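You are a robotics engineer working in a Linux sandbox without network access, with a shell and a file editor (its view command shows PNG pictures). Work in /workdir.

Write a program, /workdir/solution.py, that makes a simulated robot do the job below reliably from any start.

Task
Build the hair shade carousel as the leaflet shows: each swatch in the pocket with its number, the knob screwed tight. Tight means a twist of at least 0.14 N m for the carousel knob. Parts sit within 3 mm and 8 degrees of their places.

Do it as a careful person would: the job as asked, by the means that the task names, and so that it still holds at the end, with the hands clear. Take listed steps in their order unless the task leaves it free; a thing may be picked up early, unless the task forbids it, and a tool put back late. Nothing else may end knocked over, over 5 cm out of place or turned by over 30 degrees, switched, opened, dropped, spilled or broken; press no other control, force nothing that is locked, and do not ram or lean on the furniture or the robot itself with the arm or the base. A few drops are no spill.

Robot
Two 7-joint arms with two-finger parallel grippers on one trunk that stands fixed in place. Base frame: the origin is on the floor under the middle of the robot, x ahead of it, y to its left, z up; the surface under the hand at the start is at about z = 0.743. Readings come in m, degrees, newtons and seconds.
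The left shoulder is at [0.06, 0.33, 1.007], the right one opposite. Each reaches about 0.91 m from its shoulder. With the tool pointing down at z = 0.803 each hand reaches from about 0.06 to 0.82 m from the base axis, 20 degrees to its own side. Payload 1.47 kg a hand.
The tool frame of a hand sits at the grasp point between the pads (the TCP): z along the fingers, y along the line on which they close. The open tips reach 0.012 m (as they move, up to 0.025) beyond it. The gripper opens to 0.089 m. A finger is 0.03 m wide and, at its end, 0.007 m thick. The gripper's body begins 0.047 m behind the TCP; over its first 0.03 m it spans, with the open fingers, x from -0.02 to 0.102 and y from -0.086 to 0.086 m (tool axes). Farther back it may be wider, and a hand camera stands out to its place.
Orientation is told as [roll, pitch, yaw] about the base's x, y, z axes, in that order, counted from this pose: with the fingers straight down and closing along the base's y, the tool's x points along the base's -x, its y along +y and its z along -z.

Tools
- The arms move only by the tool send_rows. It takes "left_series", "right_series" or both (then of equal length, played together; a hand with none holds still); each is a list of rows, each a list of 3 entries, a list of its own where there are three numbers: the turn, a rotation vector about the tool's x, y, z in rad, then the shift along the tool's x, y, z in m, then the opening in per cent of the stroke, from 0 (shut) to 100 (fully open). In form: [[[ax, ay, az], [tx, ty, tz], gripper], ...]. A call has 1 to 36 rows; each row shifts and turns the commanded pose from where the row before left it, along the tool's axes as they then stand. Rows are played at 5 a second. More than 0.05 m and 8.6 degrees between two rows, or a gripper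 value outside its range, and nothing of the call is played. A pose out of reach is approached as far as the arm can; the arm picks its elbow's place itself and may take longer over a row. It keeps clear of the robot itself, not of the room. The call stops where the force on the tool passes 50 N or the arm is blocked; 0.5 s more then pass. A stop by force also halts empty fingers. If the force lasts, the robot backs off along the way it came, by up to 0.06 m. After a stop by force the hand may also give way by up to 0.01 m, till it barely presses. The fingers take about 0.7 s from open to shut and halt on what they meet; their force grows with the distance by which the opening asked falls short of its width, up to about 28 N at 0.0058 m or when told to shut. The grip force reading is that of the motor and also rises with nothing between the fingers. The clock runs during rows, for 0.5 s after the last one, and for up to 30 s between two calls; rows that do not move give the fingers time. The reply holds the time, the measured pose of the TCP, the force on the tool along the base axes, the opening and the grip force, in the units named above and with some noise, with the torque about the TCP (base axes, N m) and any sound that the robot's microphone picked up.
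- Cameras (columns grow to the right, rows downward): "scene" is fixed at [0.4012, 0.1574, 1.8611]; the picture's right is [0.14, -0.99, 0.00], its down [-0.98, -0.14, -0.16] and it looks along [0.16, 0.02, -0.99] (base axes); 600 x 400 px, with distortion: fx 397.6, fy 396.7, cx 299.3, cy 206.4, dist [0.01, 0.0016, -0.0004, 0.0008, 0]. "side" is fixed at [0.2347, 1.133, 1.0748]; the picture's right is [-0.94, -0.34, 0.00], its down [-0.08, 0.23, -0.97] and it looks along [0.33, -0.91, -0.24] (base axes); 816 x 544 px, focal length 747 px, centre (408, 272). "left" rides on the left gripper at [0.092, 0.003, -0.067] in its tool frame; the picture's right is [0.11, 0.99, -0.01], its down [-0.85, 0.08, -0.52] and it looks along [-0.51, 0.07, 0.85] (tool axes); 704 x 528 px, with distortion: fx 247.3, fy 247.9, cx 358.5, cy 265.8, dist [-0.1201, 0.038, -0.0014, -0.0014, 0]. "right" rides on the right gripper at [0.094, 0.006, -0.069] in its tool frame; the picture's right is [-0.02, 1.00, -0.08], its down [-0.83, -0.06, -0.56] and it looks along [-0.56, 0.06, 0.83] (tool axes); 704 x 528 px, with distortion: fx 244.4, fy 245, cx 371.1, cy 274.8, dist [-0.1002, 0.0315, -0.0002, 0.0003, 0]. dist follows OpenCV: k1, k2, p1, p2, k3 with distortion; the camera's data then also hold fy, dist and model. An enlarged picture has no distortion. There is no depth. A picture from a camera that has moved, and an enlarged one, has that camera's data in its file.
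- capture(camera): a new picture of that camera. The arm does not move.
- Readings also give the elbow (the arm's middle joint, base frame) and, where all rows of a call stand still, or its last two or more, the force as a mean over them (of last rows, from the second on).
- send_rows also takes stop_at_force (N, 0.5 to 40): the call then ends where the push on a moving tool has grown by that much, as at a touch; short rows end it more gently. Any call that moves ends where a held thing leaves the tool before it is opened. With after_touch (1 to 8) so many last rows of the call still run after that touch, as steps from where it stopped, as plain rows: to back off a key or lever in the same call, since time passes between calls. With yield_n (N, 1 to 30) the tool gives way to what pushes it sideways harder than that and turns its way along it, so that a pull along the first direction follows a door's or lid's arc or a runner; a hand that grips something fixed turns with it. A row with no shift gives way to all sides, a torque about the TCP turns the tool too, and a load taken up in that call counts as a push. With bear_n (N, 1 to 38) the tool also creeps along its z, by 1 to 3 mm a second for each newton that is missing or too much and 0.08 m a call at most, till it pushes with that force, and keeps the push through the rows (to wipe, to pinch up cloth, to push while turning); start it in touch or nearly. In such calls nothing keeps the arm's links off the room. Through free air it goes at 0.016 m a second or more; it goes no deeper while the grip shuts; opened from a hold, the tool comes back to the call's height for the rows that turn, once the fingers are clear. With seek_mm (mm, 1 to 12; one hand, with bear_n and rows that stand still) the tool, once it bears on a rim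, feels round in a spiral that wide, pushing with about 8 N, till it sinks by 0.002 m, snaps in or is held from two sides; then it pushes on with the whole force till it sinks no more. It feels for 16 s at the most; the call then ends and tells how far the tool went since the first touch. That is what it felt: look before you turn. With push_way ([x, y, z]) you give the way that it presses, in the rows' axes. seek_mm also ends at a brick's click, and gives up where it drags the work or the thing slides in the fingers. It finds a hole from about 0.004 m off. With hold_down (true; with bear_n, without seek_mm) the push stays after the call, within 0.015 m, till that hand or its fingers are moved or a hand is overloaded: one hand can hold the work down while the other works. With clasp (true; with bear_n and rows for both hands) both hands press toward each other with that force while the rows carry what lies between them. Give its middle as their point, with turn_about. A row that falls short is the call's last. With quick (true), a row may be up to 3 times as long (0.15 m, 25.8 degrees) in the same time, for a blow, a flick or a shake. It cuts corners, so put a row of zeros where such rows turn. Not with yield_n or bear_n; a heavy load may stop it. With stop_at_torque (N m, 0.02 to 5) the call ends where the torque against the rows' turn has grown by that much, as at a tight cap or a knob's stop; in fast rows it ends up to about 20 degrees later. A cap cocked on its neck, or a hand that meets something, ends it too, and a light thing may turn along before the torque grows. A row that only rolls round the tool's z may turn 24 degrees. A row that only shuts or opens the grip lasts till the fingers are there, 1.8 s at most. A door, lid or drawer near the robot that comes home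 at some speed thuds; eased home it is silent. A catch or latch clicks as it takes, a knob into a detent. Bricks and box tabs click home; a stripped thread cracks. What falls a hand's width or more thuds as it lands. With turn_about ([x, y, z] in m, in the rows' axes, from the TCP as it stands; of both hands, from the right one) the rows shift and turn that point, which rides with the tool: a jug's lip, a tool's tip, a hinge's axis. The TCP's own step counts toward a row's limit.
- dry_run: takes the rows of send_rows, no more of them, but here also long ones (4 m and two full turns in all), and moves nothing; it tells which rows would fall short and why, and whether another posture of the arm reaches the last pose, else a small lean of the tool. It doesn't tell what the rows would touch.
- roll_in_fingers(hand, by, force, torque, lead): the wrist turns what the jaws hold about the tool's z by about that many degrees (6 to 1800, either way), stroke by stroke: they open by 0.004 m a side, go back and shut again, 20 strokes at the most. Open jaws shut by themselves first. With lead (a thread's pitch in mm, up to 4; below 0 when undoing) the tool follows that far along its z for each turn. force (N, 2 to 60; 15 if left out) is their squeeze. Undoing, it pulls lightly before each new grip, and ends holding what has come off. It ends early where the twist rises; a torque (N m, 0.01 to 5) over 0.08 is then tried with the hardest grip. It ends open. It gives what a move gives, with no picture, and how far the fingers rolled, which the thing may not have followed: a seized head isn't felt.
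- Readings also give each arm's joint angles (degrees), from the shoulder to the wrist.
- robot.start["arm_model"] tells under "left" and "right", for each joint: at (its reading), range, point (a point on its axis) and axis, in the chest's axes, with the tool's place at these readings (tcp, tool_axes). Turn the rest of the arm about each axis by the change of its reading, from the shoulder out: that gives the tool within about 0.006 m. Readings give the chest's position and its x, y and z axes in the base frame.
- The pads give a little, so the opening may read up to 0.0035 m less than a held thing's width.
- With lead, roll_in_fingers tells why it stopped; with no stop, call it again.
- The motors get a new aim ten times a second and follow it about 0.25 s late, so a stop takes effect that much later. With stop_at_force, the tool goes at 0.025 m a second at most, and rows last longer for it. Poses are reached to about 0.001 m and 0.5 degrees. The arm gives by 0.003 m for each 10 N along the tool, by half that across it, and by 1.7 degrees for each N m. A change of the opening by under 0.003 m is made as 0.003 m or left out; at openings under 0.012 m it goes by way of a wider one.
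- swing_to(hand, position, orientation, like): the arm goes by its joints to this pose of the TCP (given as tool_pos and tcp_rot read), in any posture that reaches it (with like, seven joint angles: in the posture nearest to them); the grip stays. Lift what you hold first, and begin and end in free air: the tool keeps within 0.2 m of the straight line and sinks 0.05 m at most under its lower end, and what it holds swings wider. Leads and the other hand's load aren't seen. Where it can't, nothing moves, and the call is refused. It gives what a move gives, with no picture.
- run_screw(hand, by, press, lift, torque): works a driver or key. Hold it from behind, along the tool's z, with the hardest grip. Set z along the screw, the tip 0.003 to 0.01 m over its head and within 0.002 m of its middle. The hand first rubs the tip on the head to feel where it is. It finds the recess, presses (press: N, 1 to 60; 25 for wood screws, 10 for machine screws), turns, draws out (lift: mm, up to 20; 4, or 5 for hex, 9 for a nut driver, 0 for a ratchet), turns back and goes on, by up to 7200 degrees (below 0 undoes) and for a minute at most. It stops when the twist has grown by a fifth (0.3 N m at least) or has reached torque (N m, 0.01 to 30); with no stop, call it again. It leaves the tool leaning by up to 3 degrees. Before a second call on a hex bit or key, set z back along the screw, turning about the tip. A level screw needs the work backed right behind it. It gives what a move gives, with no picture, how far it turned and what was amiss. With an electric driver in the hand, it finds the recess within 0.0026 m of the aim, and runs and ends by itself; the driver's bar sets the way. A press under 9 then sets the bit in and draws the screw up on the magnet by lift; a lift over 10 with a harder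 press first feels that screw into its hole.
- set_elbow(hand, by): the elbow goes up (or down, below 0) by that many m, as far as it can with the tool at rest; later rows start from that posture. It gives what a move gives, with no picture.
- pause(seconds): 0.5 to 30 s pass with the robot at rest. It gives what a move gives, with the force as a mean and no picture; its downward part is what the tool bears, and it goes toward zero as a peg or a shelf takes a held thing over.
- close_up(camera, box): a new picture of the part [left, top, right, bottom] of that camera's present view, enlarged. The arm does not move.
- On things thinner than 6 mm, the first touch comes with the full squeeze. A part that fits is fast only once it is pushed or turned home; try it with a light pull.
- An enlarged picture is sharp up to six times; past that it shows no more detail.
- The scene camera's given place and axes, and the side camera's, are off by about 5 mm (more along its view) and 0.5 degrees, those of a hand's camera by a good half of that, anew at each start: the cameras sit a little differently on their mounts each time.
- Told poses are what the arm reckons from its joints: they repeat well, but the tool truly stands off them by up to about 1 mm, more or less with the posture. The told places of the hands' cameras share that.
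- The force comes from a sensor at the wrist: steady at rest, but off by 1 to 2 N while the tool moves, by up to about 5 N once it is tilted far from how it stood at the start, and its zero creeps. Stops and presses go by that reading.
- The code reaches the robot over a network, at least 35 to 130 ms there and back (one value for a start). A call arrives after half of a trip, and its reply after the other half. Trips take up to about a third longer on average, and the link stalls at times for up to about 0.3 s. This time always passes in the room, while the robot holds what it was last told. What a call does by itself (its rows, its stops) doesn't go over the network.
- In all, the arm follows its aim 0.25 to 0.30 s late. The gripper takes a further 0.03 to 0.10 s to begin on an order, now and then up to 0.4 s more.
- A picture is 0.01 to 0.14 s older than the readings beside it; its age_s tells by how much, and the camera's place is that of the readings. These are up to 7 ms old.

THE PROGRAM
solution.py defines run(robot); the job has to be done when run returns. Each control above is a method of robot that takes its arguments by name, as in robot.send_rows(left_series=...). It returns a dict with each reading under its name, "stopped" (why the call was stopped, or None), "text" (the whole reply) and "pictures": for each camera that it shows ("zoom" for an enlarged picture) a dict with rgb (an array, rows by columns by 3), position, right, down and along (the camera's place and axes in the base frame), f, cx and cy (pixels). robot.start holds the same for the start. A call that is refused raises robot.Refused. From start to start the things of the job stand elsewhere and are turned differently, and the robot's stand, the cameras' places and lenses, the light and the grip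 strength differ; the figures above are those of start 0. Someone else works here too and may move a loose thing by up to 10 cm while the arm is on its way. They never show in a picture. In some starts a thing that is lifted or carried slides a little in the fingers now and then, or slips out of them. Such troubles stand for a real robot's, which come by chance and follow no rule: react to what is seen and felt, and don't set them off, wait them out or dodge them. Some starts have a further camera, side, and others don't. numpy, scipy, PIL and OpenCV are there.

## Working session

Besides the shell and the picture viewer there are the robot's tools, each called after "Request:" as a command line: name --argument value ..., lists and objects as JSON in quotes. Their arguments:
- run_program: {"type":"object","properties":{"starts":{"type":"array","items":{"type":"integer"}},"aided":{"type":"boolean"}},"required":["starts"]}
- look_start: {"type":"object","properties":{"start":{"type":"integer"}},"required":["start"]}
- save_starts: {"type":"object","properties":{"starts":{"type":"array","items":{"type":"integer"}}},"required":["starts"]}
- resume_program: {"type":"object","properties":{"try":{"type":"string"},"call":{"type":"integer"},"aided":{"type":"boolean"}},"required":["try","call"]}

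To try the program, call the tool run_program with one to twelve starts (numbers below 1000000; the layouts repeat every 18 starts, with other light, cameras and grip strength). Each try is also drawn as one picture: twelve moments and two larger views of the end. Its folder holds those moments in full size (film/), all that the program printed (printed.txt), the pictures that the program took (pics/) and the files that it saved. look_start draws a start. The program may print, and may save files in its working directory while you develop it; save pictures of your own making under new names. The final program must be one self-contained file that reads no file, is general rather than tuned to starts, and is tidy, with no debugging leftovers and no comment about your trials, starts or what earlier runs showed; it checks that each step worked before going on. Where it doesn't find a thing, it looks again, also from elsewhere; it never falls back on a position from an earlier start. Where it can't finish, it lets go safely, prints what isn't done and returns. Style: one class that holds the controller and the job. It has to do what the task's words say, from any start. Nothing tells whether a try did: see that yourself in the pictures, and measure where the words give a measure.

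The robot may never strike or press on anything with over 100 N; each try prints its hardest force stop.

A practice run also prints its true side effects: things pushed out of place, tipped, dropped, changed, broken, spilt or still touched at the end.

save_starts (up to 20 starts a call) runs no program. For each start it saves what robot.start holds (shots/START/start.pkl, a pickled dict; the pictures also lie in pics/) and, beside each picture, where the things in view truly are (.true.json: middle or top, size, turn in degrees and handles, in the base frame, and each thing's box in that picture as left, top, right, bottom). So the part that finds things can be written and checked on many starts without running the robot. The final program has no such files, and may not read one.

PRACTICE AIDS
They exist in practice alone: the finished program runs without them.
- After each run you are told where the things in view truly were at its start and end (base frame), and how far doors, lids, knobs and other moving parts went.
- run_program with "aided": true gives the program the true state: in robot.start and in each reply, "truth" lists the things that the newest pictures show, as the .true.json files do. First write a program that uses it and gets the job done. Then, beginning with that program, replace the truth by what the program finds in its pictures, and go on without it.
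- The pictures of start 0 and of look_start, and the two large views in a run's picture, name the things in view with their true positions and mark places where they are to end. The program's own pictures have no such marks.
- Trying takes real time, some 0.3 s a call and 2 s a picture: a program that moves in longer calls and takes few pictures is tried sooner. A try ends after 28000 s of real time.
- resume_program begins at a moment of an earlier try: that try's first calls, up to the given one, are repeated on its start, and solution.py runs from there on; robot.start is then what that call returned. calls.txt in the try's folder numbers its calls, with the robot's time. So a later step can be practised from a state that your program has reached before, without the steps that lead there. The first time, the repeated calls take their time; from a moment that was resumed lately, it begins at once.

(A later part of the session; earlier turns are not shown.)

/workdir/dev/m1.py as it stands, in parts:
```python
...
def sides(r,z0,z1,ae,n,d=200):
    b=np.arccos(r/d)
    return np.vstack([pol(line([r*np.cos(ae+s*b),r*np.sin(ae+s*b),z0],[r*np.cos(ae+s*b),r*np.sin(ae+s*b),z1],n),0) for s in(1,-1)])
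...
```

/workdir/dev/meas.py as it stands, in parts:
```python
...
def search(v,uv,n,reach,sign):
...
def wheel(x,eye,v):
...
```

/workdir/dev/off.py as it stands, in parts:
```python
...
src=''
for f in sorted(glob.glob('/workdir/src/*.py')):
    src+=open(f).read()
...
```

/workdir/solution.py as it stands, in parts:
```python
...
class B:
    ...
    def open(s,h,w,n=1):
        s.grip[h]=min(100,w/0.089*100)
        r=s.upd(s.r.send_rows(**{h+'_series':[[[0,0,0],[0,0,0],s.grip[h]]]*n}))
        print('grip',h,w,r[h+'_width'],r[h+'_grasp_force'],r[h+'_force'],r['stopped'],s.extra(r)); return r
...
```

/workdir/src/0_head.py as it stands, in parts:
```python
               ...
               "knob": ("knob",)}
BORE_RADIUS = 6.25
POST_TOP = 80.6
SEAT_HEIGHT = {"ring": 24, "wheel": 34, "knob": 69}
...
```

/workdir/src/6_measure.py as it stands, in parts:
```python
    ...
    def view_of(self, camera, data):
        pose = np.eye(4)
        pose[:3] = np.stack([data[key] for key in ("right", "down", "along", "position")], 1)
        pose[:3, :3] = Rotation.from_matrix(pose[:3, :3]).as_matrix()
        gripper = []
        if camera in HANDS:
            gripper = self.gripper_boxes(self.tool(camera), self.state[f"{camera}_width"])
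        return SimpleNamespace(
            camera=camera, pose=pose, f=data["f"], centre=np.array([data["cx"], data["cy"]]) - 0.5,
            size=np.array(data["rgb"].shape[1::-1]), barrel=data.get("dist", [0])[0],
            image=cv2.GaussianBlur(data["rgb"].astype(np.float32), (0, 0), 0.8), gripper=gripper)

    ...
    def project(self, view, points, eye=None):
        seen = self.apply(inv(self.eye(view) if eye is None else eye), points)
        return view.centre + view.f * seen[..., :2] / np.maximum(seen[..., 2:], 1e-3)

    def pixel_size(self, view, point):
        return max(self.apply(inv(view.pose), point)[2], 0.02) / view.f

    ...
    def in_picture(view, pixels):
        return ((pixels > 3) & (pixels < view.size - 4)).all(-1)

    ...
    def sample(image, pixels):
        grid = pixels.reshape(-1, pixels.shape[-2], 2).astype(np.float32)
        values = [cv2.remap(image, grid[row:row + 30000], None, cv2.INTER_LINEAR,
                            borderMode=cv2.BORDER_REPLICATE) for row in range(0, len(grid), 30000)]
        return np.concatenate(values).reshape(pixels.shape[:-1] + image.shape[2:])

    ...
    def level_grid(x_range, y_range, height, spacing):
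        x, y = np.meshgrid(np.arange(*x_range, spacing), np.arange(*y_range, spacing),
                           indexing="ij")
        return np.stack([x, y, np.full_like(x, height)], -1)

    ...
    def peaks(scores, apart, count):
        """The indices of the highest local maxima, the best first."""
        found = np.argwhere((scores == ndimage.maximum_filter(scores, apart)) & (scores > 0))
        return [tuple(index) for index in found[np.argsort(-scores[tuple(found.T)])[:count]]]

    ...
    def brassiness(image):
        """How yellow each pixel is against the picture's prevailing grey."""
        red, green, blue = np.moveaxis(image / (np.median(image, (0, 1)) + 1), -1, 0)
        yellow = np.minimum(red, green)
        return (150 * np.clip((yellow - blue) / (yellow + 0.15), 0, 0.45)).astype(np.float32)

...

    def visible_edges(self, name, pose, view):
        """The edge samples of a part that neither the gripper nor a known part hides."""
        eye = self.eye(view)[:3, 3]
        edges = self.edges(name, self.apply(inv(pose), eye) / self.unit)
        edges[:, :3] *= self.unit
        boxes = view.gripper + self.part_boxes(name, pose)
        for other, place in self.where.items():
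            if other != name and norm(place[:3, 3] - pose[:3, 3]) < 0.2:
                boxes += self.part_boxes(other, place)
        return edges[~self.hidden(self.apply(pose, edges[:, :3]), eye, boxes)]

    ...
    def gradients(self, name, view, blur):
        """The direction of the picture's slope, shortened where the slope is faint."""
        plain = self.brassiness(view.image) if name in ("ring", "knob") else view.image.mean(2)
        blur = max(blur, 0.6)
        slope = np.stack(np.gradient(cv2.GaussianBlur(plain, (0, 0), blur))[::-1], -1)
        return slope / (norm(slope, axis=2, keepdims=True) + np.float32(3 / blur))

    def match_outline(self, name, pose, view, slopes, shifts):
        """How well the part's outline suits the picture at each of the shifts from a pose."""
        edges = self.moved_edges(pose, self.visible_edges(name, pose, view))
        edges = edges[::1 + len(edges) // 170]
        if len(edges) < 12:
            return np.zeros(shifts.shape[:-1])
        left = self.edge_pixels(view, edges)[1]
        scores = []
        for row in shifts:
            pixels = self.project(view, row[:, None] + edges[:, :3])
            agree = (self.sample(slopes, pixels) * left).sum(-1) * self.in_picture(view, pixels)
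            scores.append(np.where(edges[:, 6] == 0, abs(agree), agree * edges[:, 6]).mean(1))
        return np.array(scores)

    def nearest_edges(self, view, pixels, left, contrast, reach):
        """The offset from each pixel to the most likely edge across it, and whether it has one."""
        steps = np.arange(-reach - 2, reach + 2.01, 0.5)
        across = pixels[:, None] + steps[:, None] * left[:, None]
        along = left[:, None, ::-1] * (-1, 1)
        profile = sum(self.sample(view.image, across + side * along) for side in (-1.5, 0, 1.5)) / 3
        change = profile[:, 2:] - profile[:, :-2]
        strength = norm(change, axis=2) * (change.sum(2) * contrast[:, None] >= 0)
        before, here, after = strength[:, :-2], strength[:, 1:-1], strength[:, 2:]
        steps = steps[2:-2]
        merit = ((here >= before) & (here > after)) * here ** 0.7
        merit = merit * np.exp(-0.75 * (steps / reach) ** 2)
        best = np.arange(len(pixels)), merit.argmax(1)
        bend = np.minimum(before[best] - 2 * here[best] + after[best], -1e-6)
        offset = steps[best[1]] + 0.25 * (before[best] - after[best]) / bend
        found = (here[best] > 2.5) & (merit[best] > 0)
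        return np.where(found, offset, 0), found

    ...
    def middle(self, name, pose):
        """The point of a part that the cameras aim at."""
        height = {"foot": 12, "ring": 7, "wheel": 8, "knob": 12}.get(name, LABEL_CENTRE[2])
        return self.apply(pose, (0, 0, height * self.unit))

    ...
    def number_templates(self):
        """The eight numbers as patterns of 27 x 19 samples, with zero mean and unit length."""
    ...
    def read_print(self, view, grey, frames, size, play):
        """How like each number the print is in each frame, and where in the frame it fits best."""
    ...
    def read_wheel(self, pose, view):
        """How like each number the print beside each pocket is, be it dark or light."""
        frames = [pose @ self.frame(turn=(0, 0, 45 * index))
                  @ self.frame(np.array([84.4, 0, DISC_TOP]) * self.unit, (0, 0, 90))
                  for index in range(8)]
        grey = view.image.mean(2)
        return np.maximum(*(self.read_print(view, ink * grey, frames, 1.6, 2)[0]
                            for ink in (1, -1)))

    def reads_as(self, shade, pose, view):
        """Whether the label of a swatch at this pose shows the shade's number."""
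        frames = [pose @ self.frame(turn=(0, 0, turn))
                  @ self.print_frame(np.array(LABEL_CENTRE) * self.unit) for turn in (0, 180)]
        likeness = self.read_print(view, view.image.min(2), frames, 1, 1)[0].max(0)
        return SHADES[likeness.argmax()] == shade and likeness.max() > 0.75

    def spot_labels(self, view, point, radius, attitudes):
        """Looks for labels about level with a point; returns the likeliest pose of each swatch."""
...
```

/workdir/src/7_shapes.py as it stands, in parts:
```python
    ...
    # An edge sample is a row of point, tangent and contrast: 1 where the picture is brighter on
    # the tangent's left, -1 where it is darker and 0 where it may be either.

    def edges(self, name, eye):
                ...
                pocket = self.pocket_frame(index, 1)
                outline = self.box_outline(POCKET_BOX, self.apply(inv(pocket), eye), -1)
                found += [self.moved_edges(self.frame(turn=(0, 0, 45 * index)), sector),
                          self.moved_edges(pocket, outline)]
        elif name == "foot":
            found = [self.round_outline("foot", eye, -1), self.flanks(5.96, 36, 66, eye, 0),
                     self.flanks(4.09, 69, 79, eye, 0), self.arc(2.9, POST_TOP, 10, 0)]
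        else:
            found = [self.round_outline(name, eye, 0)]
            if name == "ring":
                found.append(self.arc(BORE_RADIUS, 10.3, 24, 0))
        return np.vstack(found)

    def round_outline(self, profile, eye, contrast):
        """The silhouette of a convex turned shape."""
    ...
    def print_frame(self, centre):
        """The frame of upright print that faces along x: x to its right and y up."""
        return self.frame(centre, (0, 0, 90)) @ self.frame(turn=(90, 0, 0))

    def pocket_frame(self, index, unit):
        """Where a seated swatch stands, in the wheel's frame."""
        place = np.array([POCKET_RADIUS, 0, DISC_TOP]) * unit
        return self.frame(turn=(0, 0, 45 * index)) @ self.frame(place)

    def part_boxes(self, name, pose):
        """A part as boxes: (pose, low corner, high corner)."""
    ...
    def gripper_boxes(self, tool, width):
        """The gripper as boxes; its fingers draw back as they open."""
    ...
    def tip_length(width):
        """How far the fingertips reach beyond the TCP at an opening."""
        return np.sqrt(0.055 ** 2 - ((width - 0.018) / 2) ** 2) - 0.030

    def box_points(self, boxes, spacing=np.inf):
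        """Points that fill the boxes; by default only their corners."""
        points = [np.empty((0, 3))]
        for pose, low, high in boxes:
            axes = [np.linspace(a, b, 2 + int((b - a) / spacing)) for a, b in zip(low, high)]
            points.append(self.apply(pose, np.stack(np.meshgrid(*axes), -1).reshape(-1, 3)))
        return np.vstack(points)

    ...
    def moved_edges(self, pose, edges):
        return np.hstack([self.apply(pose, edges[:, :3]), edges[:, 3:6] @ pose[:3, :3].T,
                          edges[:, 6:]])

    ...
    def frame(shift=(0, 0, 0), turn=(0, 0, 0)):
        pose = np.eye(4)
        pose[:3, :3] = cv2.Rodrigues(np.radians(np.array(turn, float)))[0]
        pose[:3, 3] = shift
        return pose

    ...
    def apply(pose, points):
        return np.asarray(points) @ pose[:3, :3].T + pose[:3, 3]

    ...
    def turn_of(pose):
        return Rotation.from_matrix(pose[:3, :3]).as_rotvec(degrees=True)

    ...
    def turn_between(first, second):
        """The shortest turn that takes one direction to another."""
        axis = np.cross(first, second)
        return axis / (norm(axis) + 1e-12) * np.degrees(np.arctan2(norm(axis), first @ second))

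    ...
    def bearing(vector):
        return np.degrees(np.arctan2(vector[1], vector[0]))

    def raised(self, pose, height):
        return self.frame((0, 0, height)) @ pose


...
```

```bash
cd /workdir/src && cat > 5_motion.py <<'E'

    # ------------------------------------------------------------------ moving

    def call(self, control, **arguments):
        reply = getattr(self.robot, control)(**arguments)
        self.state.update(reply)
        return reply

    def tool(self, hand):
        """The measured pose of a hand's TCP."""
        pose = self.frame(self.state[f"{hand}_tool_pos"])
        turn = Rotation.from_euler("xyz", self.state[f"{hand}_tcp_rot"], degrees=True)
        pose[:3, :3] = turn.as_matrix() * (-1, 1, -1)
        return pose

    def tool_pose(self, position, heading, lean=0):
        """Fingers down, the camera's side facing the heading, the tips leaning that way."""
        return (self.frame(position, (0, 0, heading)) @ self.frame(turn=(0, -lean, 0))
                @ self.frame(turn=(180, 0, 0)))

    def outward(self, hand, position):
        return self.bearing(position - SHOULDER[hand])

    def attitude(self, hand, tool):
        """The tool's spin, counted from having its camera outward, and its tilt from upright."""
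        tilt = self.turn_between(np.array([0, 0, -1]), tool[:3, 2])
        heading = self.bearing((self.frame(turn=-tilt) @ tool)[:3, 0])
        return (heading - self.outward(hand, tool[:3, 3]) + 180) % 360 - 180, tilt

    def in_reach(self, hand, tool):
        """Whether the wrist is neither too far from the shoulder, too near nor too twisted."""
        x, y, z = self.apply(inv(tool), SHOULDER[hand])
        span = np.hypot(np.hypot(x, y) - 0.076, z + 0.247)
        return 0.27 < span < 0.638 and abs(self.attitude(hand, tool)[0]) <= MAX_SPIN

    def lowest_point(self, hand, tool):
        boxes = self.gripper_boxes(tool, self.state[f"{hand}_width"])
        if self.load and self.load.hand == hand:
            boxes += self.part_boxes(self.load.name, tool @ self.load.grip)
        return self.box_points(boxes)[:, 2].min()

    def free_height(self):
        """The height above which nothing stands on the table."""
        tops = [self.box_points(self.part_boxes(*part))[:, 2].max() for part in self.where.items()]
        return max([self.table + 0.097] + tops) + 0.015

    def path(self, hand, start, goal, step=0.03):
        """Poses along a straight line; the wrist turns the way that avoids its stop."""
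        ends = []
        for pose in (start, goal):
            spin, tilt = self.attitude(hand, pose)
            ends.append(np.r_[pose[:3, 3], tilt, spin + self.outward(hand, pose[:3, 3])])
        change = ends[1] - ends[0]
        count = 1 + int(max(norm(change[:3]) / step, (norm(change[3:6]) + abs(change[6])) / 8))
        return [self.frame(values[:3], values[3:6]) @ self.tool_pose((0, 0, 0), values[6])
                for values in np.linspace(*ends, count + 1)[1:]]

    def play(self, hand, poses, **options):
        """Sends the hand through the poses; returns why it stopped early, if it did."""
        steps = [inv(before) @ after for before, after in zip([self.aim[hand]] + poses, poses)]
        rows = [[np.radians(self.turn_of(step)).tolist(), step[:3, 3].tolist(),
                 float(100 * (self.opening[hand] / STROKE))] for step in steps]
        for first in range(0, len(rows), 36):
            series = {f"{hand}_series": rows[first:first + 36]}
            stopped = self.call("send_rows", **series, **options)["stopped"]
            if stopped:
                self.aim[hand] = self.tool(hand)
                return stopped
        self.aim[hand] = poses[-1]
        return None

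    def settle(self, hand, poses):
        """Plays the poses, comes to rest and brings the reckoned aim in line with the arm."""
        stopped = self.play(hand, poses + poses[-1:] * 3)
        miss = inv(self.aim[hand]) @ self.tool(hand)
        arrived = not stopped and norm(miss[:3, 3]) < 0.0013 and norm(self.turn_of(miss)) < 1
        share = 0.4 if arrived else 1
        self.aim[hand] = self.aim[hand] @ self.frame(share * miss[:3, 3],
                                                     share * self.turn_of(miss))
        self.check_load()
        if stopped and "left the tool" not in stopped:
            raise RuntimeError(f"the {hand} arm was {stopped}")
        return arrived

    def go(self, hand, goal, step=0.015):
        """Moves straight to a pose."""
        for _ in range(3):
            if self.settle(hand, self.path(hand, self.aim[hand], goal, step)):
                return
        raise RuntimeError(f"the {hand} hand does not get to its place")

    def travel(self, hand, goal):
        """Moves to a pose over the top of everything, once the other hand is out of the way."""
        for other in self.at_work - {hand}:
            self.park(other)
        self.at_work.add(hand)
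        self.fly(hand, goal)

    def park(self, hand):
        self.fly(hand, self.tool_pose(PARKED[hand], self.outward(hand, PARKED[hand])))
        self.at_work.discard(hand)

    def fly(self, hand, goal):
        height = self.free_height()

        def aloft(pose, extra=0):
            return self.raised(pose, max(0, height + extra - self.lowest_point(hand, pose)))

        start, end = aloft(self.aim[hand]), aloft(goal)
        poses = self.path(hand, self.aim[hand], start, 0.015)
        self.settle(hand, poses + [aloft(pose) for pose in self.path(hand, start, end)])
        miss = inv(end) @ self.tool(hand)
        if norm(miss[:3, 3]) > 0.01 or norm(self.turn_of(miss)) > 4:
            self.go(hand, aloft(self.aim[hand], 0.06))
            high = aloft(goal, 0.06)
            turn = Rotation.from_matrix(high[:3, :3] * (-1, 1, -1)).as_euler("xyz", degrees=True)
            self.call("swing_to", hand=hand, position=high[:3, 3].tolist(),
                      orientation=turn.tolist())
            self.aim[hand] = self.tool(hand)
        if norm(goal[:3, 3] - self.aim[hand][:3, 3]) > 0.001:
            self.go(hand, goal)

    def lower(self, hand, goal, force, step):
        """Feels down to a pose; returns how far above it something stopped the hand."""
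        stopped = self.play(hand, self.path(hand, self.aim[hand], goal, step), stop_at_force=force)
        self.check_load()
        return self.tool(hand)[2, 3] - goal[2, 3] if stopped else 0.0

    def set_opening(self, hand, width):
        width = min(width, STROKE)
        if width != self.opening[hand]:
            self.opening[hand] = width
            self.play(hand, [self.aim[hand]])
        if self.state[f"{hand}_width"] < width - 0.003:
            self.play(hand, [self.aim[hand]] * 4)

    def check_load(self):
        """Gives a held part up for lost once the fingers have closed on nothing."""
        if self.load and self.state[f"{self.load.hand}_width"] < 0.004:
            load, self.load = self.load, None
            self.last_seen[load.name] = self.middle(load.name, self.tool(load.hand) @ load.grip)
            raise RuntimeError(f"{self.title(load.name)} slipped out of the fingers")
E
cd /workdir && python3 dev/t1.py
```

```text
[0.2  0.48 1.09] [-0.04  0.04  0.4 ] 0.8358686949559647 1.0586849641117615 [(array([-2.52, -0.16,  3.04]), array([ 0.31,  0.19, -0.27]))] 0.5041933059692383
1.5 0.91 [ 0.   -1.05]; 1.46 0.92 [ 0.   -1.02]; 1.46 0.9 [ 0.   -1.02]; 1.46 0.94 [ 0.   -1.02]; 1.42 0.76 [ 0.   -0.99]; 1.46 0.93 [ 0.   -1.02]; 1.42 0.94 [ 0.   -0.99]; 1.5 0.92 [ 0.   -1.05]; 
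1.46 0.94 [ 0.   -1.02]; 1.46 0.93 [ 0.   -1.02]; 1.46 0.92 [ 0.   -1.02]; 1.46 0.94 [ 0.   -1.02]; 1.42 0.88 [ 0.   -0.99]; 1.46 0.83 [ 0.   -1.02]; 1.46 0.92 [ 0.   -1.02]; 1.5 0.96 [ 0.   -1.05]; 
16 ring [-2.5  -2.43  3.76] [-0.02  0.04  0.  ] 0.99
17 knob [-1.17 -1.1   3.77] [0.   0.01 0.  ] 0.83
18 ring [-0.64  0.85 -1.45] [0.02 0.02 0.  ] 0.81
19 knob [-0.49 -0.01 -2.2 ] [-0.    0.01  0.  ] 0.68
20 ring [-0.57 -0.56 -1.23] [-0. -0.  0.] 1.0
21 knob [ 0.2  -0.15  4.63] [-0. -0. -0.] 0.69
22 foot [-0.28  0.43  0.34] [ 0.04 -0.    0.  ] 0.9
24 foot [-0.16  0.6   0.75] [-0.04  0.06 -0.  ] 0.87
26 foot [-0.13  0.65  0.32] [ 0.05  0.02 -0.  ] 0.91
28 foot [0.21 0.54 0.26] [ 0.01 -0.1  -0.  ] 0.87
30 sw 6.4 [-1.27 -1.77 -0.88] [ -0.17  -0.28 179.99] 0.99 True 0.4
30 sw 3.0 [-2.92 -2.46 -0.84] [ -0.33  -0.3  179.28] 0.89 True 0.5
30 sw 10.2 [-1.35 -1.04 -1.75] [ -0.09  -0.15 179.22] 0.99 True 0.6
30 sw 8.1 [-2.49 -2.52 -0.85] [ -0.29   0.12 179.36] 0.99 True 0.6
30 sw 1.0 [-17.67  89.01  -1.6 ] [  0.38   0.02 152.91] 0.52 False 0.7
31 sw 6.4 [-1.19 -1.74 -0.98] [ -0.19  -0.34 179.86] 0.99 True 0.2
31 sw 3.0 [-1.68 -2.01 -1.32] [   0.21    0.99 -177.94] 0.92 True 0.2
32 sw 3.0 [-3.19 -2.01 -0.45] [ -0.24  -0.06 179.28] 0.94 True 0.3
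32 sw 10.2 [-2.53 -0.24 -1.23] [  0.06  -0.33 179.48] 1.0 True 0.3
32 sw 6.4 [-2.01 -1.07 -0.41] [ -0.15  -0.23 179.86] 1.0 True 0.4
33 sw 6.4 [-2.03 -1.04 -0.57] [ -0.    -0.35 179.89] 0.99 True 0.1
34 sw 10.2 [-3.34  1.72 -1.29] [ -0.53  -0.3  179.64] 0.95 True 0.5
34 sw 6.4 [-2.75  0.75 -0.78] [ -0.38  -0.27 179.94] 0.97 True 0.5
35 sw 6.4 [-2.8   0.65 -0.97] [ -0.24  -0.41 179.93] 0.96 True 0.2
36 sw 10.2 [-2.25  2.36 -0.97] [ -0.38  -0.08 179.35] 0.94 True 0.5
38 sw 6.4 [3.53 1.84 0.53] [-0.02 -0.   -0.15] 0.96 True 0.3
39 sw 6.4 [3.6  1.84 0.41] [ 0.02 -0.1  -0.14] 0.96 True 0.1
[ 0.1  -0.39  0.11] [ 0.09 -0.07  0.12] 0.7709651898734177 0.9374205521587505 [(array([-2.9 ,  2.26, -5.05]), array([ 0.08,  0.02, -0.15]))] 0.5421187877655029
1.46 0.89 [ 0.   -1.02]; 1.46 0.91 [ 0.   -1.02]; 1.46 0.94 [ 0.   -1.02]; 1.46 0.93 [ 0.   -1.02]; 1.46 0.92 [ 0.   -1.02]; 1.42 0.86 [ 0.   -0.99]; 1.42 0.9 [ 0.   -0.99]; 1.5 0.95 [ 0.   -1.05]; 
1.42 0.88 [ 0.   -0.99]; 1.46 0.91 [ 0.   -1.02]; 1.46 0.95 [ 0.   -1.02]; 1.46 0.94 [ 0.   -1.02]; 1.46 0.93 [ 0.   -1.02]; 1.46 0.94 [ 0.   -1.02]; 1.42 0.96 [ 0.   -0.99]; 1.5 0.96 [ 0.   -1.05]; 
10 black 1.0 [-0.09  0.61  1.4 ] [   0.11    0.   -179.73] 0.93 True 0.3
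11 black 1.0 [-0.35  0.85  1.4 ] [   0.3    -0.08 -179.65] 0.99 True 0.3
12 brown 5.6 [0.17 0.47 1.33] [ -0.19   0.1  179.98] 0.96 True 0.2
12 brown 4.5 [0.04 0.71 0.95] [   0.2     0.02 -179.7 ] 0.99 True 0.3
12 brown 3.0 [ 0.12 -0.13  1.21] [-0.11 -0.14  0.57] 0.92 True 0.3
13 brown 3.0 [-0.25 -0.07  1.21] [-0.16 -0.06  0.84] 0.96 True 0.2
13 brown 5.6 [0.02 0.53 1.32] [   0.09    0.03 -179.63] 1.0 True 0.3
14 purple 4.5 [-0.37 -0.21  1.25] [   0.11   -0.03 -179.71] 0.96 True 0.3
15 purple 4.5 [-0.62  0.08  1.47] [  -0.13   -0.05 -179.67] 0.99 True 0.3
15 purple 7.3 [0.32 1.   1.41] [   0.29   -0.07 -179.81] 0.99 True 0.4
16 red 5.6 [0.16 0.2  0.96] [   0.02   -0.06 -179.94] 0.98 True 0.3
17 red 5.6 [-0.11  0.57  1.16] [   0.03   -0.05 -179.67] 0.99 True 0.3
17 red 6.4 [-0.06  0.63  1.46] [   0.16   -0.03 -179.77] 0.95 True 0.4
18 orange 6.4 [0.16 0.16 1.33] [   0.18   -0.02 -179.96] 0.96 True 0.3
19 orange 6.4 [-0.24 -0.05  1.38] [ -0.32   0.14 179.81] 0.97 True 0.3
20 gold 7.3 [0.25 0.55 1.43] [   0.11   -0.05 -179.82] 0.93 True 0.3
21 gold 7.3 [-0.02  0.68  1.18] [  -0.03   -0.16 -179.8 ] 0.98 True 0.3
22 beige 8.1 [-0.78  0.15  1.43] [   0.15   -0.01 -179.77] 0.96 True 0.3
23 beige 5.6 [-0.24  0.84  1.04] [ -0.25   0.11 179.91] 0.99 True 0.3
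23 beige 8.1 [-0.5   0.26  1.16] [  -0.12   -0.22 -179.86] 0.98 True 0.4
23 beige 1.0 [0.37 1.23 1.26] [   0.32    0.02 -179.63] 0.96 True 0.5
24 cream 10.2 [0.28 0.04 1.55] [   0.18    0.09 -179.81] 0.92 True 0.2
25 cream 10.2 [0.29 0.36 1.15] [   0.39   -0.01 -179.74] 0.91 True 0.2
```

View /workdir/v/a.png

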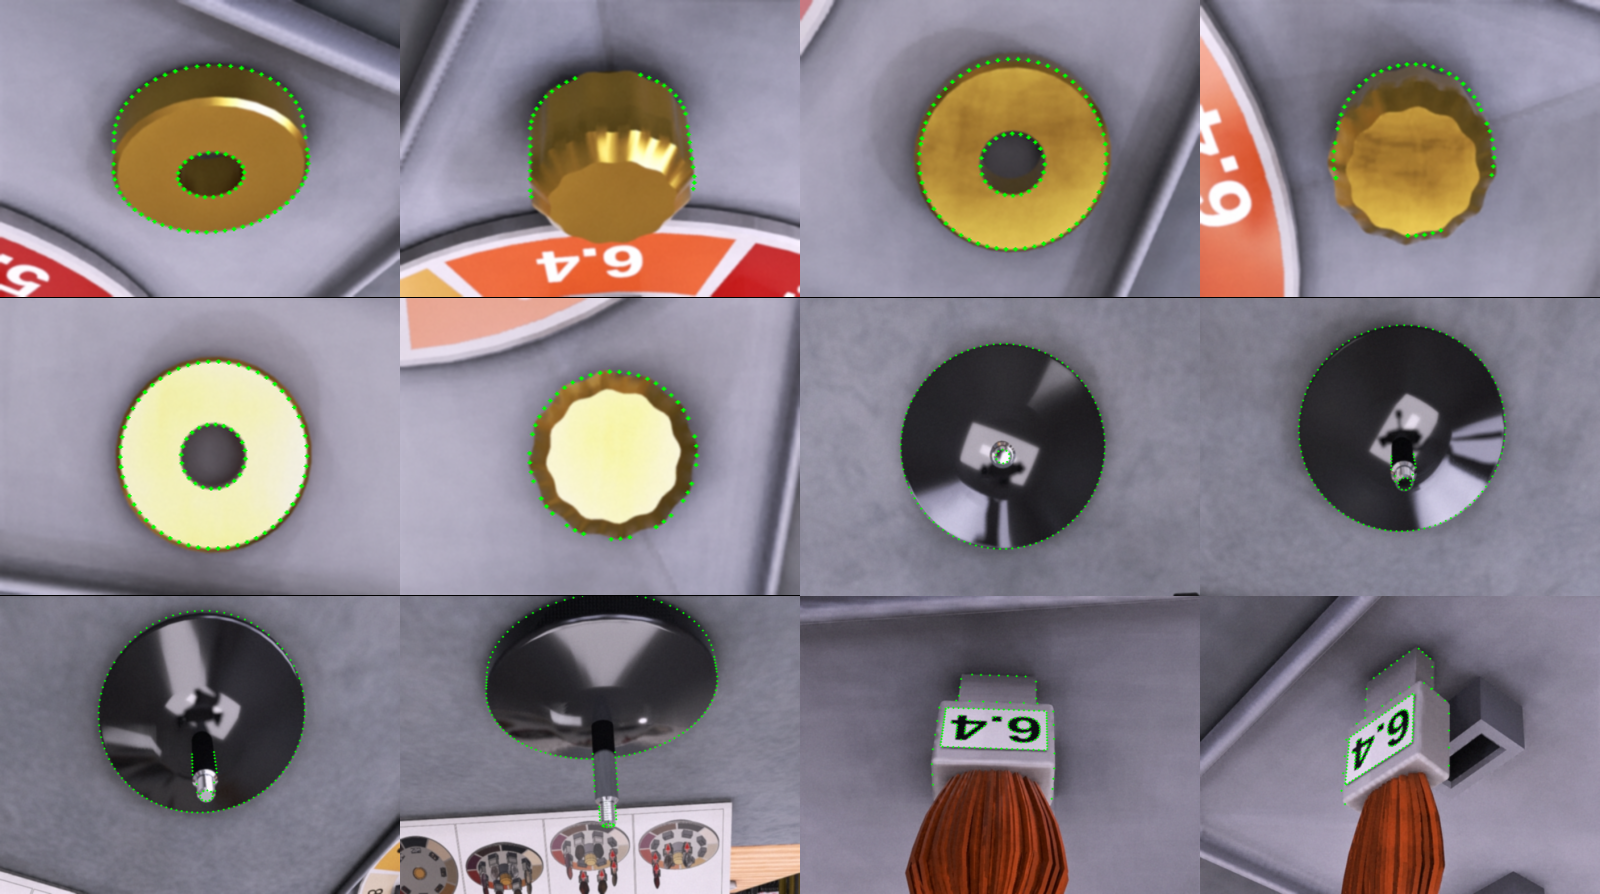

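```bash
cd /workdir && cat > dev/rep.py <<'E'
import glob
def rep(a,b,n=1):
    hits=[f for f in sorted(glob.glob('/workdir/src/*.py')) if a in open(f).read()]
    tot=sum(open(f).read().count(a) for f in hits)
    assert tot==n,(tot,hits,a)
    for f in hits:
        s=open(f).read(); open(f,'w').write(s.replace(a,b))
def method(name,new):
    import re
    for f in sorted(glob.glob('/workdir/src/*.py')):
        s=open(f).read(); m=re.search(r'(    @staticmethod\n)?    def %s\(.*?\n(?=\n    def |\n    @|\n    # ---|\n\ndef |\Z)'%name,s,re.S)
        if m:
            new=new.strip('\n'); open(f,'w').write(s[:m.start()]+new+'\n'+s[m.end():] if new else s[:m.start()-1]+s[m.end():]); return
    assert 0,name
E
python3 - <<'E'
import sys; sys.path.insert(0,'dev'); from rep import *
rep('''    # the tangent's left, -1 where it is darker and 0 where it may be either.''','''    # the tangent's left, 2 where it is more brassy there, below 0 for the reverse and 0 where it
    # may be either.''')
rep('''            found = [self.round_outline(name, eye, 0)]
            if name == "ring":
                found.append(self.arc(BORE_RADIUS, 10.3, 24, 0))
''','''            found = [self.round_outline(name, eye, 2)]
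            radius, top = PROFILES[name][-1]
            if eye[2] > top:
                found.append(self.arc(BORE_RADIUS if name == "ring" else radius, top, 36, 0))
''')
rep('''        boxes = view.gripper + self.part_boxes(name, pose)
''','''        boxes = view.gripper + ([] if name in BRASS else self.part_boxes(name, pose))
''')
rep('BORE_RADIUS = 6.25\n','BRASS = ("ring", "knob")\nBORE_RADIUS = 6.25\n')
rep('''            size=np.array(data["rgb"].shape[1::-1]), barrel=data.get("dist", [0])[0],
            image=cv2.GaussianBlur(data["rgb"].astype(np.float32), (0, 0), 0.8), gripper=gripper)''','''            size=np.array(image.shape[1::-1]), barrel=data.get("dist", [0])[0], image=image,
            brass=self.brassiness(image), gripper=gripper)''')
rep('''        gripper = []
        if camera in HANDS:''','''        image = cv2.GaussianBlur(data["rgb"].astype(np.float32), (0, 0), 0.8)
        gripper = []
        if camera in HANDS:''')
rep('plain = self.brassiness(view.image) if name in ("ring", "knob") else','plain = view.brass if name in BRASS else')
rep('''        profile = sum(self.sample(view.image, across + side * along) for side in (-1.5, 0, 1.5)) / 3
''','''        colour, brass = (sum(self.sample(image, across + side * along) for side in (-1.5, 0, 1.5))
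                         for image in (view.image, view.brass))
        profile = np.where(abs(contrast)[:, None, None] == 2, brass[..., None], colour) / 3
''')
rep('(150 * np.clip((yellow - blue) / (yellow + 0.15), 0, 0.45))','(250 * np.clip((yellow - blue) / (yellow + 0.15), 0.06, 0.3))')
rep('np.median(image, (0, 1))','np.median(image[::4, ::4], (0, 1))')
rep('[84.4, 0, DISC_TOP]','[85.4, 0, DISC_TOP]'); rep('frames, 1.6, 2)','frames, 1.46, 2)')
E
cd src && cat > 1_job.py <<'E'

TIGHT_TWIST = 0.14
AIMED_TWIST = 0.23
THREAD_PITCH = 0.00125
ATTEMPTS = 6

# How far off a guess may be in a fit: three shifts and three turns.
STANDING = (0.004, 0.004, 0.004, 0.2, 0.2, 8)
LOOSE = (0.005, 0.005, 0.005, 8, 8, 8)


class CarouselBuilder:
    """Controls the robot and does the job."""

    def __init__(self, robot):
        self.robot = robot
        self.state = dict(robot.start)
        self.aim = {hand: self.tool(hand) for hand in HANDS}
        self.opening = dict.fromkeys(HANDS, STROKE)
        self.at_work = set(HANDS)
        self.load = None                    # the held part: hand, name and pose in the tool frame
        self.unit = 0.001                   # the length of a model unit
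        self.table = ROUGH_TABLE_HEIGHT
        self.mount = {}                     # the measured error of each hand camera's mount
        self.where = {}                     # the measured pose of each part at rest
        self.last_seen = {}                 # where a part went missing
        self.bumps = []                     # points at which the fingers met something unknown
        self.pocket_of = {}                 # the wheel's pocket for each shade
        self.twist = 0.0                    # the twist that the knob has been felt to bear
        self.templates = self.number_templates()
        self.lens = {camera: self.view_of(camera, robot.start["pictures"][camera])
                     for camera in ("scene", *HANDS)}
        for hand in HANDS:
            self.lens[hand].pose = inv(self.tool(hand)) @ self.lens[hand].pose

    # ------------------------------------------------------------------ the job

    def build(self):
        """Follows the leaflet step by step and tells what is left undone."""
        steps = [(self.size_up_parts,), (self.set_out_foot,), (self.install, "ring"),
                 (self.install, "wheel"), (self.install, "knob"), (self.tighten_knob,)]
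        if all(self.persist(*step) for step in steps):
            for _ in range(3):
                for shade in SHADES:
                    self.persist(self.install, shade)
                self.persist(self.inspect)
                if all(map(self.is_seated, SHADES)):
                    break
        self.persist(self.clear_hands)
        undone = [f"{self.title(name)} is not in its place" for name in (*SEAT_HEIGHT, *SHADES)
                  if not self.is_seated(name)]
        if self.twist < TIGHT_TWIST:
            undone.append("the knob is not tight")
        print("Not done: " + "; ".join(undone) if undone else
              f"The carousel is built; the knob bore a twist of {self.twist:.2f} N m.")

    def persist(self, step, *arguments):
        """Tries a step, with empty hands, until it works; tells whether it did."""
        for _ in range(ATTEMPTS):
            try:
                self.let_go()
                step(*arguments)
                return True
            except (RuntimeError, self.robot.Refused) as trouble:
                print(f"Setback: {trouble}")
        return False

    def size_up_parts(self):
        """Measures the wheel, which gives the size of all parts, and reads its numbers."""
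        self.locate("wheel")
        self.table = self.where["wheel"][2, 3] - TRAY_FLOOR

    def set_out_foot(self):
        """Stands the foot on bare table where both hands reach all round it."""
        self.locate("foot")
        site = self.bare_spot((0.41, 0.12), 0.14)
        if norm(self.where["foot"][:2, 3] - site[:2]) > 0.03:
            hand = self.pick_up("foot", self.turned_every_way(self.frame(site)))
            self.stand_on_table(site, lift=0.022)
            self.measure("foot", hand)
        self.table = self.where["foot"][2, 3]

    def install(self, name):
        """Fetches a part, puts it in its place and checks that it sits there."""
        self.locate(name)
        if self.is_seated(name):
            return
        hand = self.pick_up(name, self.seats(name))
        self.insert()
        self.look_again(name, hand)
        if not self.is_seated(name):
            raise RuntimeError(f"{self.title(name)} has not gone home")

    def tighten_knob(self):
        """Runs the knob down stroke by stroke, then turns it on until it bears the twist."""
        hand = self.nearer_hand(self.where["foot"][:3, 3])
        for _ in range(14):
            grip = self.take_knob(hand, 115)
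            stroke = [grip @ self.frame((0, 0, THREAD_PITCH * turn / 360), (0, 0, turn))
                      for turn in range(10, 241, 10)]
            stopped = self.play(hand, stroke, stop_at_torque=0.1, bear_n=4)
            self.aim[hand] = self.tool(hand)
            self.set_opening(hand, self.open_width("knob"))
            if stopped:
                break
            sunk = min(THREAD_PITCH * 240 / 360, self.height_over_seat("knob"))
            self.where["knob"] = self.raised(self.where["knob"], -sunk)
        self.take_knob(hand, 45)
        twist = self.twist_home(hand)
        self.set_opening(hand, self.open_width("knob"))
        self.measure("knob", hand)
        self.measure_carousel(hand)
        if self.height_over_seat("knob") > 0.0025:
            raise RuntimeError("the knob has not run down its thread")
        self.twist = max(self.twist, twist)
        if self.twist < 1.25 * TIGHT_TWIST:
            raise RuntimeError(f"the knob bore only {twist:.2f} N m")

    def take_knob(self, hand, spin):
        """Grips the knob on the post with the wrist wound to the given spin."""
        place = self.apply(self.where["foot"], (0, 0, POST_TOP * self.unit))
        place[2] = self.where["knob"][2, 3] + 0.005 + self.tip_length(self.grip_width("knob"))
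        grip = self.tool_pose(place, self.outward(hand, place) + spin)
        if norm(self.aim[hand][:3, 3] - place) > 0.01:
            self.travel(hand, self.raised(grip, 0.03))
            self.set_opening(hand, self.open_width("knob"))
            if self.lower(hand, grip, 6, 0.004) > 0.003:
                self.measure_carousel(hand)
                raise RuntimeError("the fingers do not get round the knob")
        self.go(hand, grip)
        self.close_on("knob", hand)
        return self.aim[hand]

    def twist_home(self, hand):
        """Turns the gripped knob in small steps; returns the greatest twist felt at rest."""
        twists = [0.0]
        while len(twists) < 40 and twists[-1] < AIMED_TWIST:
            self.play(hand, [self.aim[hand] @ self.frame(turn=(0, 0, 3))] * 3)
            twists.append(self.state[f"{hand}_moment"][2] - self.idle_twist)
        return max(twists)

    def inspect(self):
        """Looks the finished carousel over, swatch by swatch."""
        hand = self.working_hand()
        self.measure_carousel(hand)
        unseen = [shade for shade in SHADES if self.is_seated(shade)]
        centre = self.apply(self.where["wheel"], (0, 0, 30 * self.unit))
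        stands = [(0.2, spin, -20) for spin in (0, 45, 90, 135, -45, -90, -135)]
        for view in self.views(hand, centre, 0.07, stands):
            unseen = [shade for shade in unseen if not self.confirm(shade, view)]
            if not unseen:
                return
        for shade in unseen:
            self.forget(shade)

    def clear_hands(self):
        for hand in sorted(self.at_work):
            self.park(hand)

    def seats(self, name):
        """The poses in which a part is in its place."""
        if name in SHADES:
            seat = self.where["wheel"] @ self.pocket_frame(self.pocket_of[name], self.unit)
            return [seat, seat @ self.frame(turn=(0, 0, 180))]
        return self.turned_every_way(self.raised(self.where["foot"], SEAT_HEIGHT[name] * self.unit))

    def is_seated(self, name):
        """Whether a part was last seen in its place; the knob need only stand on its thread."""
        if not {name, "wheel" if name in SHADES else "foot"} <= self.where.keys():
            return False
        miss = inv(self.seats(name)[0]) @ self.where[name]
        return (norm(miss[:2, 3]) < 0.0025 and miss[2, 2] > np.cos(np.radians(7))
                and -0.003 < miss[2, 3] < (10 * self.unit if name == "knob" else 0.002))

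    def height_over_seat(self, name):
        return self.where[name][2, 3] - self.seats(name)[0][2, 3]

    @staticmethod
    def title(name):
        return f"swatch {name}" if name in SHADES else f"the {name}"
E
cat > 2_handle.py <<'E'

    # ------------------------------------------------------------------ handling parts

    def pick_up(self, name, goals):
        """Grips a part so that it can be brought to one of the goals; returns the hand."""
        for _ in range(4):
            hand, grip, opening = self.plan_grip(name, goals)
            planned = self.where[name]
            top = self.box_points(self.part_boxes(name, planned))[:, 2].max()
            hover = self.raised(grip, max(top + 0.032 - grip[2, 3], 0.04))
            self.set_opening(hand, 0.07 if name in ROUND_PARTS else opening)
            self.travel(hand, hover)
            self.look_again(name, hand)
            if norm(self.middle(name, self.where[name]) - self.middle(name, planned)) < 0.005:
                break
        grip = self.carried_along(name, planned, self.where[name]) @ grip
        self.set_opening(hand, opening)
        self.go(hand, self.raised(grip, hover[2, 3] - grip[2, 3] - 0.003))
        if self.lower(hand, grip, 5, 0.004) > 0.003:
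            self.note_bump(hand)
            self.go(hand, hover)
            raise RuntimeError(f"the fingers met something on the way to {self.title(name)}")
        self.close_on(name, hand)
        self.load = SimpleNamespace(hand=hand, name=name, opening=opening,
                                    grip=inv(self.tool(hand)) @ self.where.pop(name))
        return hand

    def close_on(self, name, hand):
        opening = self.opening[hand]
        self.idle_twist = self.state[f"{hand}_moment"][2]
        self.set_opening(hand, 0)
        self.play(hand, [self.aim[hand]] * 2)
        if abs(self.state[f"{hand}_width"] - self.grip_width(name)) > 0.005:
            self.set_opening(hand, opening)
            raise RuntimeError(f"the fingers did not get {self.title(name)}")

    def note_bump(self, hand):
        """Remembers an obstacle under the finger that the moment at the wrist points to."""
        tool, width = self.tool(hand), self.state[f"{hand}_width"]
        side = -np.sign(tool[:3, 0] @ self.state[f"{hand}_moment"])
        self.bumps += [self.apply(tool, (x, side * (width / 2 + 0.005), self.tip_length(width)))
                       for x in (-0.008, 0, 0.008)]

    def insert(self):
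        """Sets the held part on the post or in its pocket, by sight and then by feel."""
        hand, name = self.load.hand, self.load.name
        if name in SHADES:
            depth = POCKET_BOX[1][2] * self.unit
        else:
            depth = (POST_TOP - SEAT_HEIGHT[name]) * self.unit
        home = depth - 0.0028 if name == "knob" else 0.0015
        self.travel(hand, self.raised(self.tool_for(self.seats(name)), depth + 0.025))
        self.sight_load()
        self.sight_carousel(hand)
        goal = self.tool_for(self.seats(name))
        self.go(hand, self.raised(goal, depth + 0.006), 0.005)
        left = np.inf
        for aside in self.search_pattern():
            shifted = self.frame(aside) @ goal
            if np.isfinite(left):
                self.go(hand, self.raised(shifted, left + 0.006))
            left = self.lower(hand, self.raised(shifted, -0.001), 4, 0.002) - 0.001
            if left < home:
                break
        if left > depth - 0.002:
            self.go(hand, self.raised(goal, depth + 0.025))
            raise RuntimeError(f"{self.title(name)} does not find its way in")
        seat = goal @ self.load.grip
        self.release(self.raised(seat, left) if name == "knob" else seat)

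    @staticmethod
    def search_pattern():
        """Small sideways shifts to try where a part catches."""
        return [(0, 0, 0)] + [(radius * np.cos(angle), radius * np.sin(angle), 0)
                              for radius, count in ((0.0009, 4), (0.0018, 7))
                              for angle in np.arange(count) * 2 * np.pi / count]

    def stand_on_table(self, site, lift=None):
        """Stands the held part upright on the table; with a lift, it is carried that low."""
        hand = self.load.hand
        goals = self.turned_every_way(self.frame(site))
        if lift:
            self.go(hand, self.raised(self.aim[hand], lift), 0.006)
            self.go(hand, self.raised(self.tool_for(goals), lift))
        else:
            self.travel(hand, self.raised(self.tool_for(goals), 0.03))
        self.sight_load()
        goal = self.tool_for(goals)
        self.go(hand, self.raised(goal, 0.012), 0.005)
        self.lower(hand, self.raised(goal, -0.008), 4, 0.001)
        self.release(self.tool(hand) @ self.load.grip)

    def release(self, pose):
        """Lets go of the held part, which should then be at the pose, and draws the hand up."""
        load, self.load = self.load, None
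        self.set_opening(load.hand, load.opening)
        self.where[load.name] = pose
        self.go(load.hand, self.raised(self.aim[load.hand], 0.05), 0.008)

    def let_go(self):
        """Sets down on bare table whatever is still held after a setback."""
        if self.load:
            hand, name = self.load.hand, self.load.name
            held = self.aim[hand] @ self.load.grip
            over = self.frame(self.lay_by() - self.middle(name, held)) @ self.aim[hand]
            down = self.raised(over, self.table - self.lowest_point(hand, over))
            self.travel(hand, self.raised(down, 0.05))
            self.lower(hand, self.raised(down, -0.05), 4, 0.002)
            self.release(self.tool(hand) @ self.load.grip)
            self.forget(name)

    def lay_by(self):
        """A bare place on the table, near the carousel, for putting a part down."""
        return self.bare_spot((0.36, -0.1), 0.1)

    # ------------------------------------------------------------------ choosing a grip

    def grip_width(self, name):
        return {"foot": 11.9, "ring": 36.5, "wheel": 34, "knob": 31}.get(name, 24.2) * self.unit

    def open_width(self, name):
        return self.grip_width(name) + (0.012 if name in ROUND_PARTS else 0.008)

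    def grips(self, name, hand):
        """Ways to hold a part where it is: (pose of the tool, how awkward it is)."""
        pose = self.where[name]
        if name in SHADES:
            contact = self.frame((0, 0, 62 * self.unit))
            for heading, lean, aside, depth in product(
                    (0, 180), (-10, 0, 10, 17, 24), (-0.007, 0, 0.007), (0.003, 0.010, 0.016)):
                tool = contact @ self.tool_pose((0, 0, 0), heading, lean)
                yield (pose @ tool @ self.frame((aside, 0, -depth)),
                       abs(lean) / 20 + 40 * abs(aside) + 50 * depth)
            return
        height = {"foot": 33, "ring": 1.8, "wheel": 12, "knob": 4}[name] * self.unit
        contact = self.apply(pose, (0, 0, height))
        tilt = self.turn_between(np.array([0, 0, 1]), pose[:3, 2])
        for spin, lean in product(range(-105, 106, 15), (0, 8, 16, 24)):
            dip = 0.016 * np.sin(np.radians(lean))
            tool = self.tool_pose((0, 0, dip), self.outward(hand, contact) + spin, lean)
            back = (dip * 0.6, 0, -self.tip_length(self.grip_width(name)))
            yield self.frame(contact, tilt) @ tool @ self.frame(back), lean / 10

    def plan_grip(self, name, goals):
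        """The hand, grip and opening with most room, where the part is and at one of the goals."""
        pose, opening = self.where[name], self.open_width(name)
        here, there = (self.obstacles(name, place[:3, 3]) for place in (pose, goals[0]))
        plans = []
        for hand in HANDS:
            for grip, awkward in self.grips(name, hand):
                cost = awkward + self.trouble_at(hand, grip, opening, here)
                if np.isfinite(cost):
                    cost += min(self.trouble_at(hand, goal @ inv(pose) @ grip, opening, there)
                                for goal in goals)
                    cost += 3 * norm(pose[:3, 3] - SHOULDER[hand]) + (hand not in self.at_work)
                    plans.append((cost, hand, grip))
        cost, hand, grip = min(plans, key=lambda plan: plan[0], default=(np.inf, None, None))
        if not np.isfinite(cost):
            raise RuntimeError(f"no hand gets at {self.title(name)}")
        if hand not in self.mount:
            self.calibrate(hand)
        return hand, grip, opening

    def tool_for(self, goals):
        """The handiest pose of the tool that brings the held part to one of the goals."""
        load = self.load
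        points = self.obstacles(load.name, goals[0][:3, 3])
        tools = [goal @ inv(load.grip) for goal in goals]
        arrived = norm(goals[0][:2, 3] - (self.aim[load.hand] @ load.grip)[:2, 3]) < 0.04
        costs = [self.trouble_at(load.hand, tool, load.opening, points)
                 + arrived * norm(self.turn_of(inv(tool) @ self.aim[load.hand])) for tool in tools]
        if min(costs) > 90:
            raise RuntimeError(f"{self.title(load.name)} is not held so that it can be set down")
        return tools[np.argmin(costs)]

    def obstacles(self, name, place):
        """Points on whatever stands near a place, but for the part and what it is fitted to."""
        skipped = {name} if name in SHADES else {name, "foot"}
        boxes = [box for other, pose in self.where.items() if other not in skipped
                 for box in self.part_boxes(other, pose)]
        points = np.vstack([self.box_points(boxes, 0.007), *self.bumps])
        return points[(norm(points - place, axis=1) < 0.25) & (points[:, 2] > place[2] + 0.001)]

    def trouble_at(self, hand, tool, opening, points):
        """A cost for the tool's pose: low with room all round, infinite if it cannot be taken."""
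        if not (self.in_reach(hand, tool) and self.in_reach(hand, self.raised(tool, 0.11))):
            return np.inf
        local = self.apply(inv(tool), points)
        local[:, 1] = abs(local[:, 1])
        finger = local - (0, opening / 2, self.tip_length(opening) - 0.025)
        room = 0.008
        for near, boxes in ((finger, FINGER_BOXES), (local, BODY_BOXES)):
            low, high = np.moveaxis(boxes, 1, 0)
            near = near[((near > low.min(0) - room) & (near < high.max(0) + room)).all(1), None]
            gaps = norm(np.maximum(np.maximum(low - near, near - high), 0), axis=2)
            room = gaps.min(initial=room)
        if room < 0.0005:
            return np.inf
        return 0.005 / room + (self.attitude(hand, tool)[0] / 110) ** 2

    def carried_along(self, name, before, after):
        """The motion between two poses of a part, leaving out a round part's spin."""
        if name in SHADES:
            return after @ inv(before)
        return (self.frame(after[:3, 3], self.turn_between(before[:3, 2], after[:3, 2]))
                @ self.frame(-before[:3, 3]))

    def turned_every_way(self, pose, step=30):
        return [pose @ self.frame(turn=(0, 0, turn)) for turn in range(0, 360, step)]

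    def nearer_hand(self, point):
        return min(HANDS, key=lambda hand: norm(point - SHOULDER[hand]))

    def working_hand(self):
        return max(self.at_work, default="right")
E
cat > 3_find.py <<'E'

    # ------------------------------------------------------------------ finding parts

    def locate(self, name):
        """Searches for a part whose place is not known, from the likeliest spot on."""
        if name in self.where:
            return
        for point in self.likely_spots(name):
            hand = self.nearer_hand(point)
            if name != "wheel" and hand not in self.mount:
                self.calibrate(hand)
            if name in SHADES:
                self.survey_swatches(hand, point)
            else:
                self.survey_round_part(name, hand, point)
            if name in self.where:
                return
        raise RuntimeError(f"{self.title(name)} is nowhere to be seen")

    def likely_spots(self, name):
        """Where it went missing, what the scene camera suggests, and then the whole table."""
        rest = self.frame((0, 0, self.table + TRAY_FLOOR / 2))
        height = self.middle(name, rest)[2]
        if name in self.last_seen:
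            yield np.r_[self.last_seen.pop(name)[:2], height]
        self.clear_hands()
        self.overview()
        grid = self.level_grid(*WORK_AREA, height, 0.0025)
        if name in SHADES:
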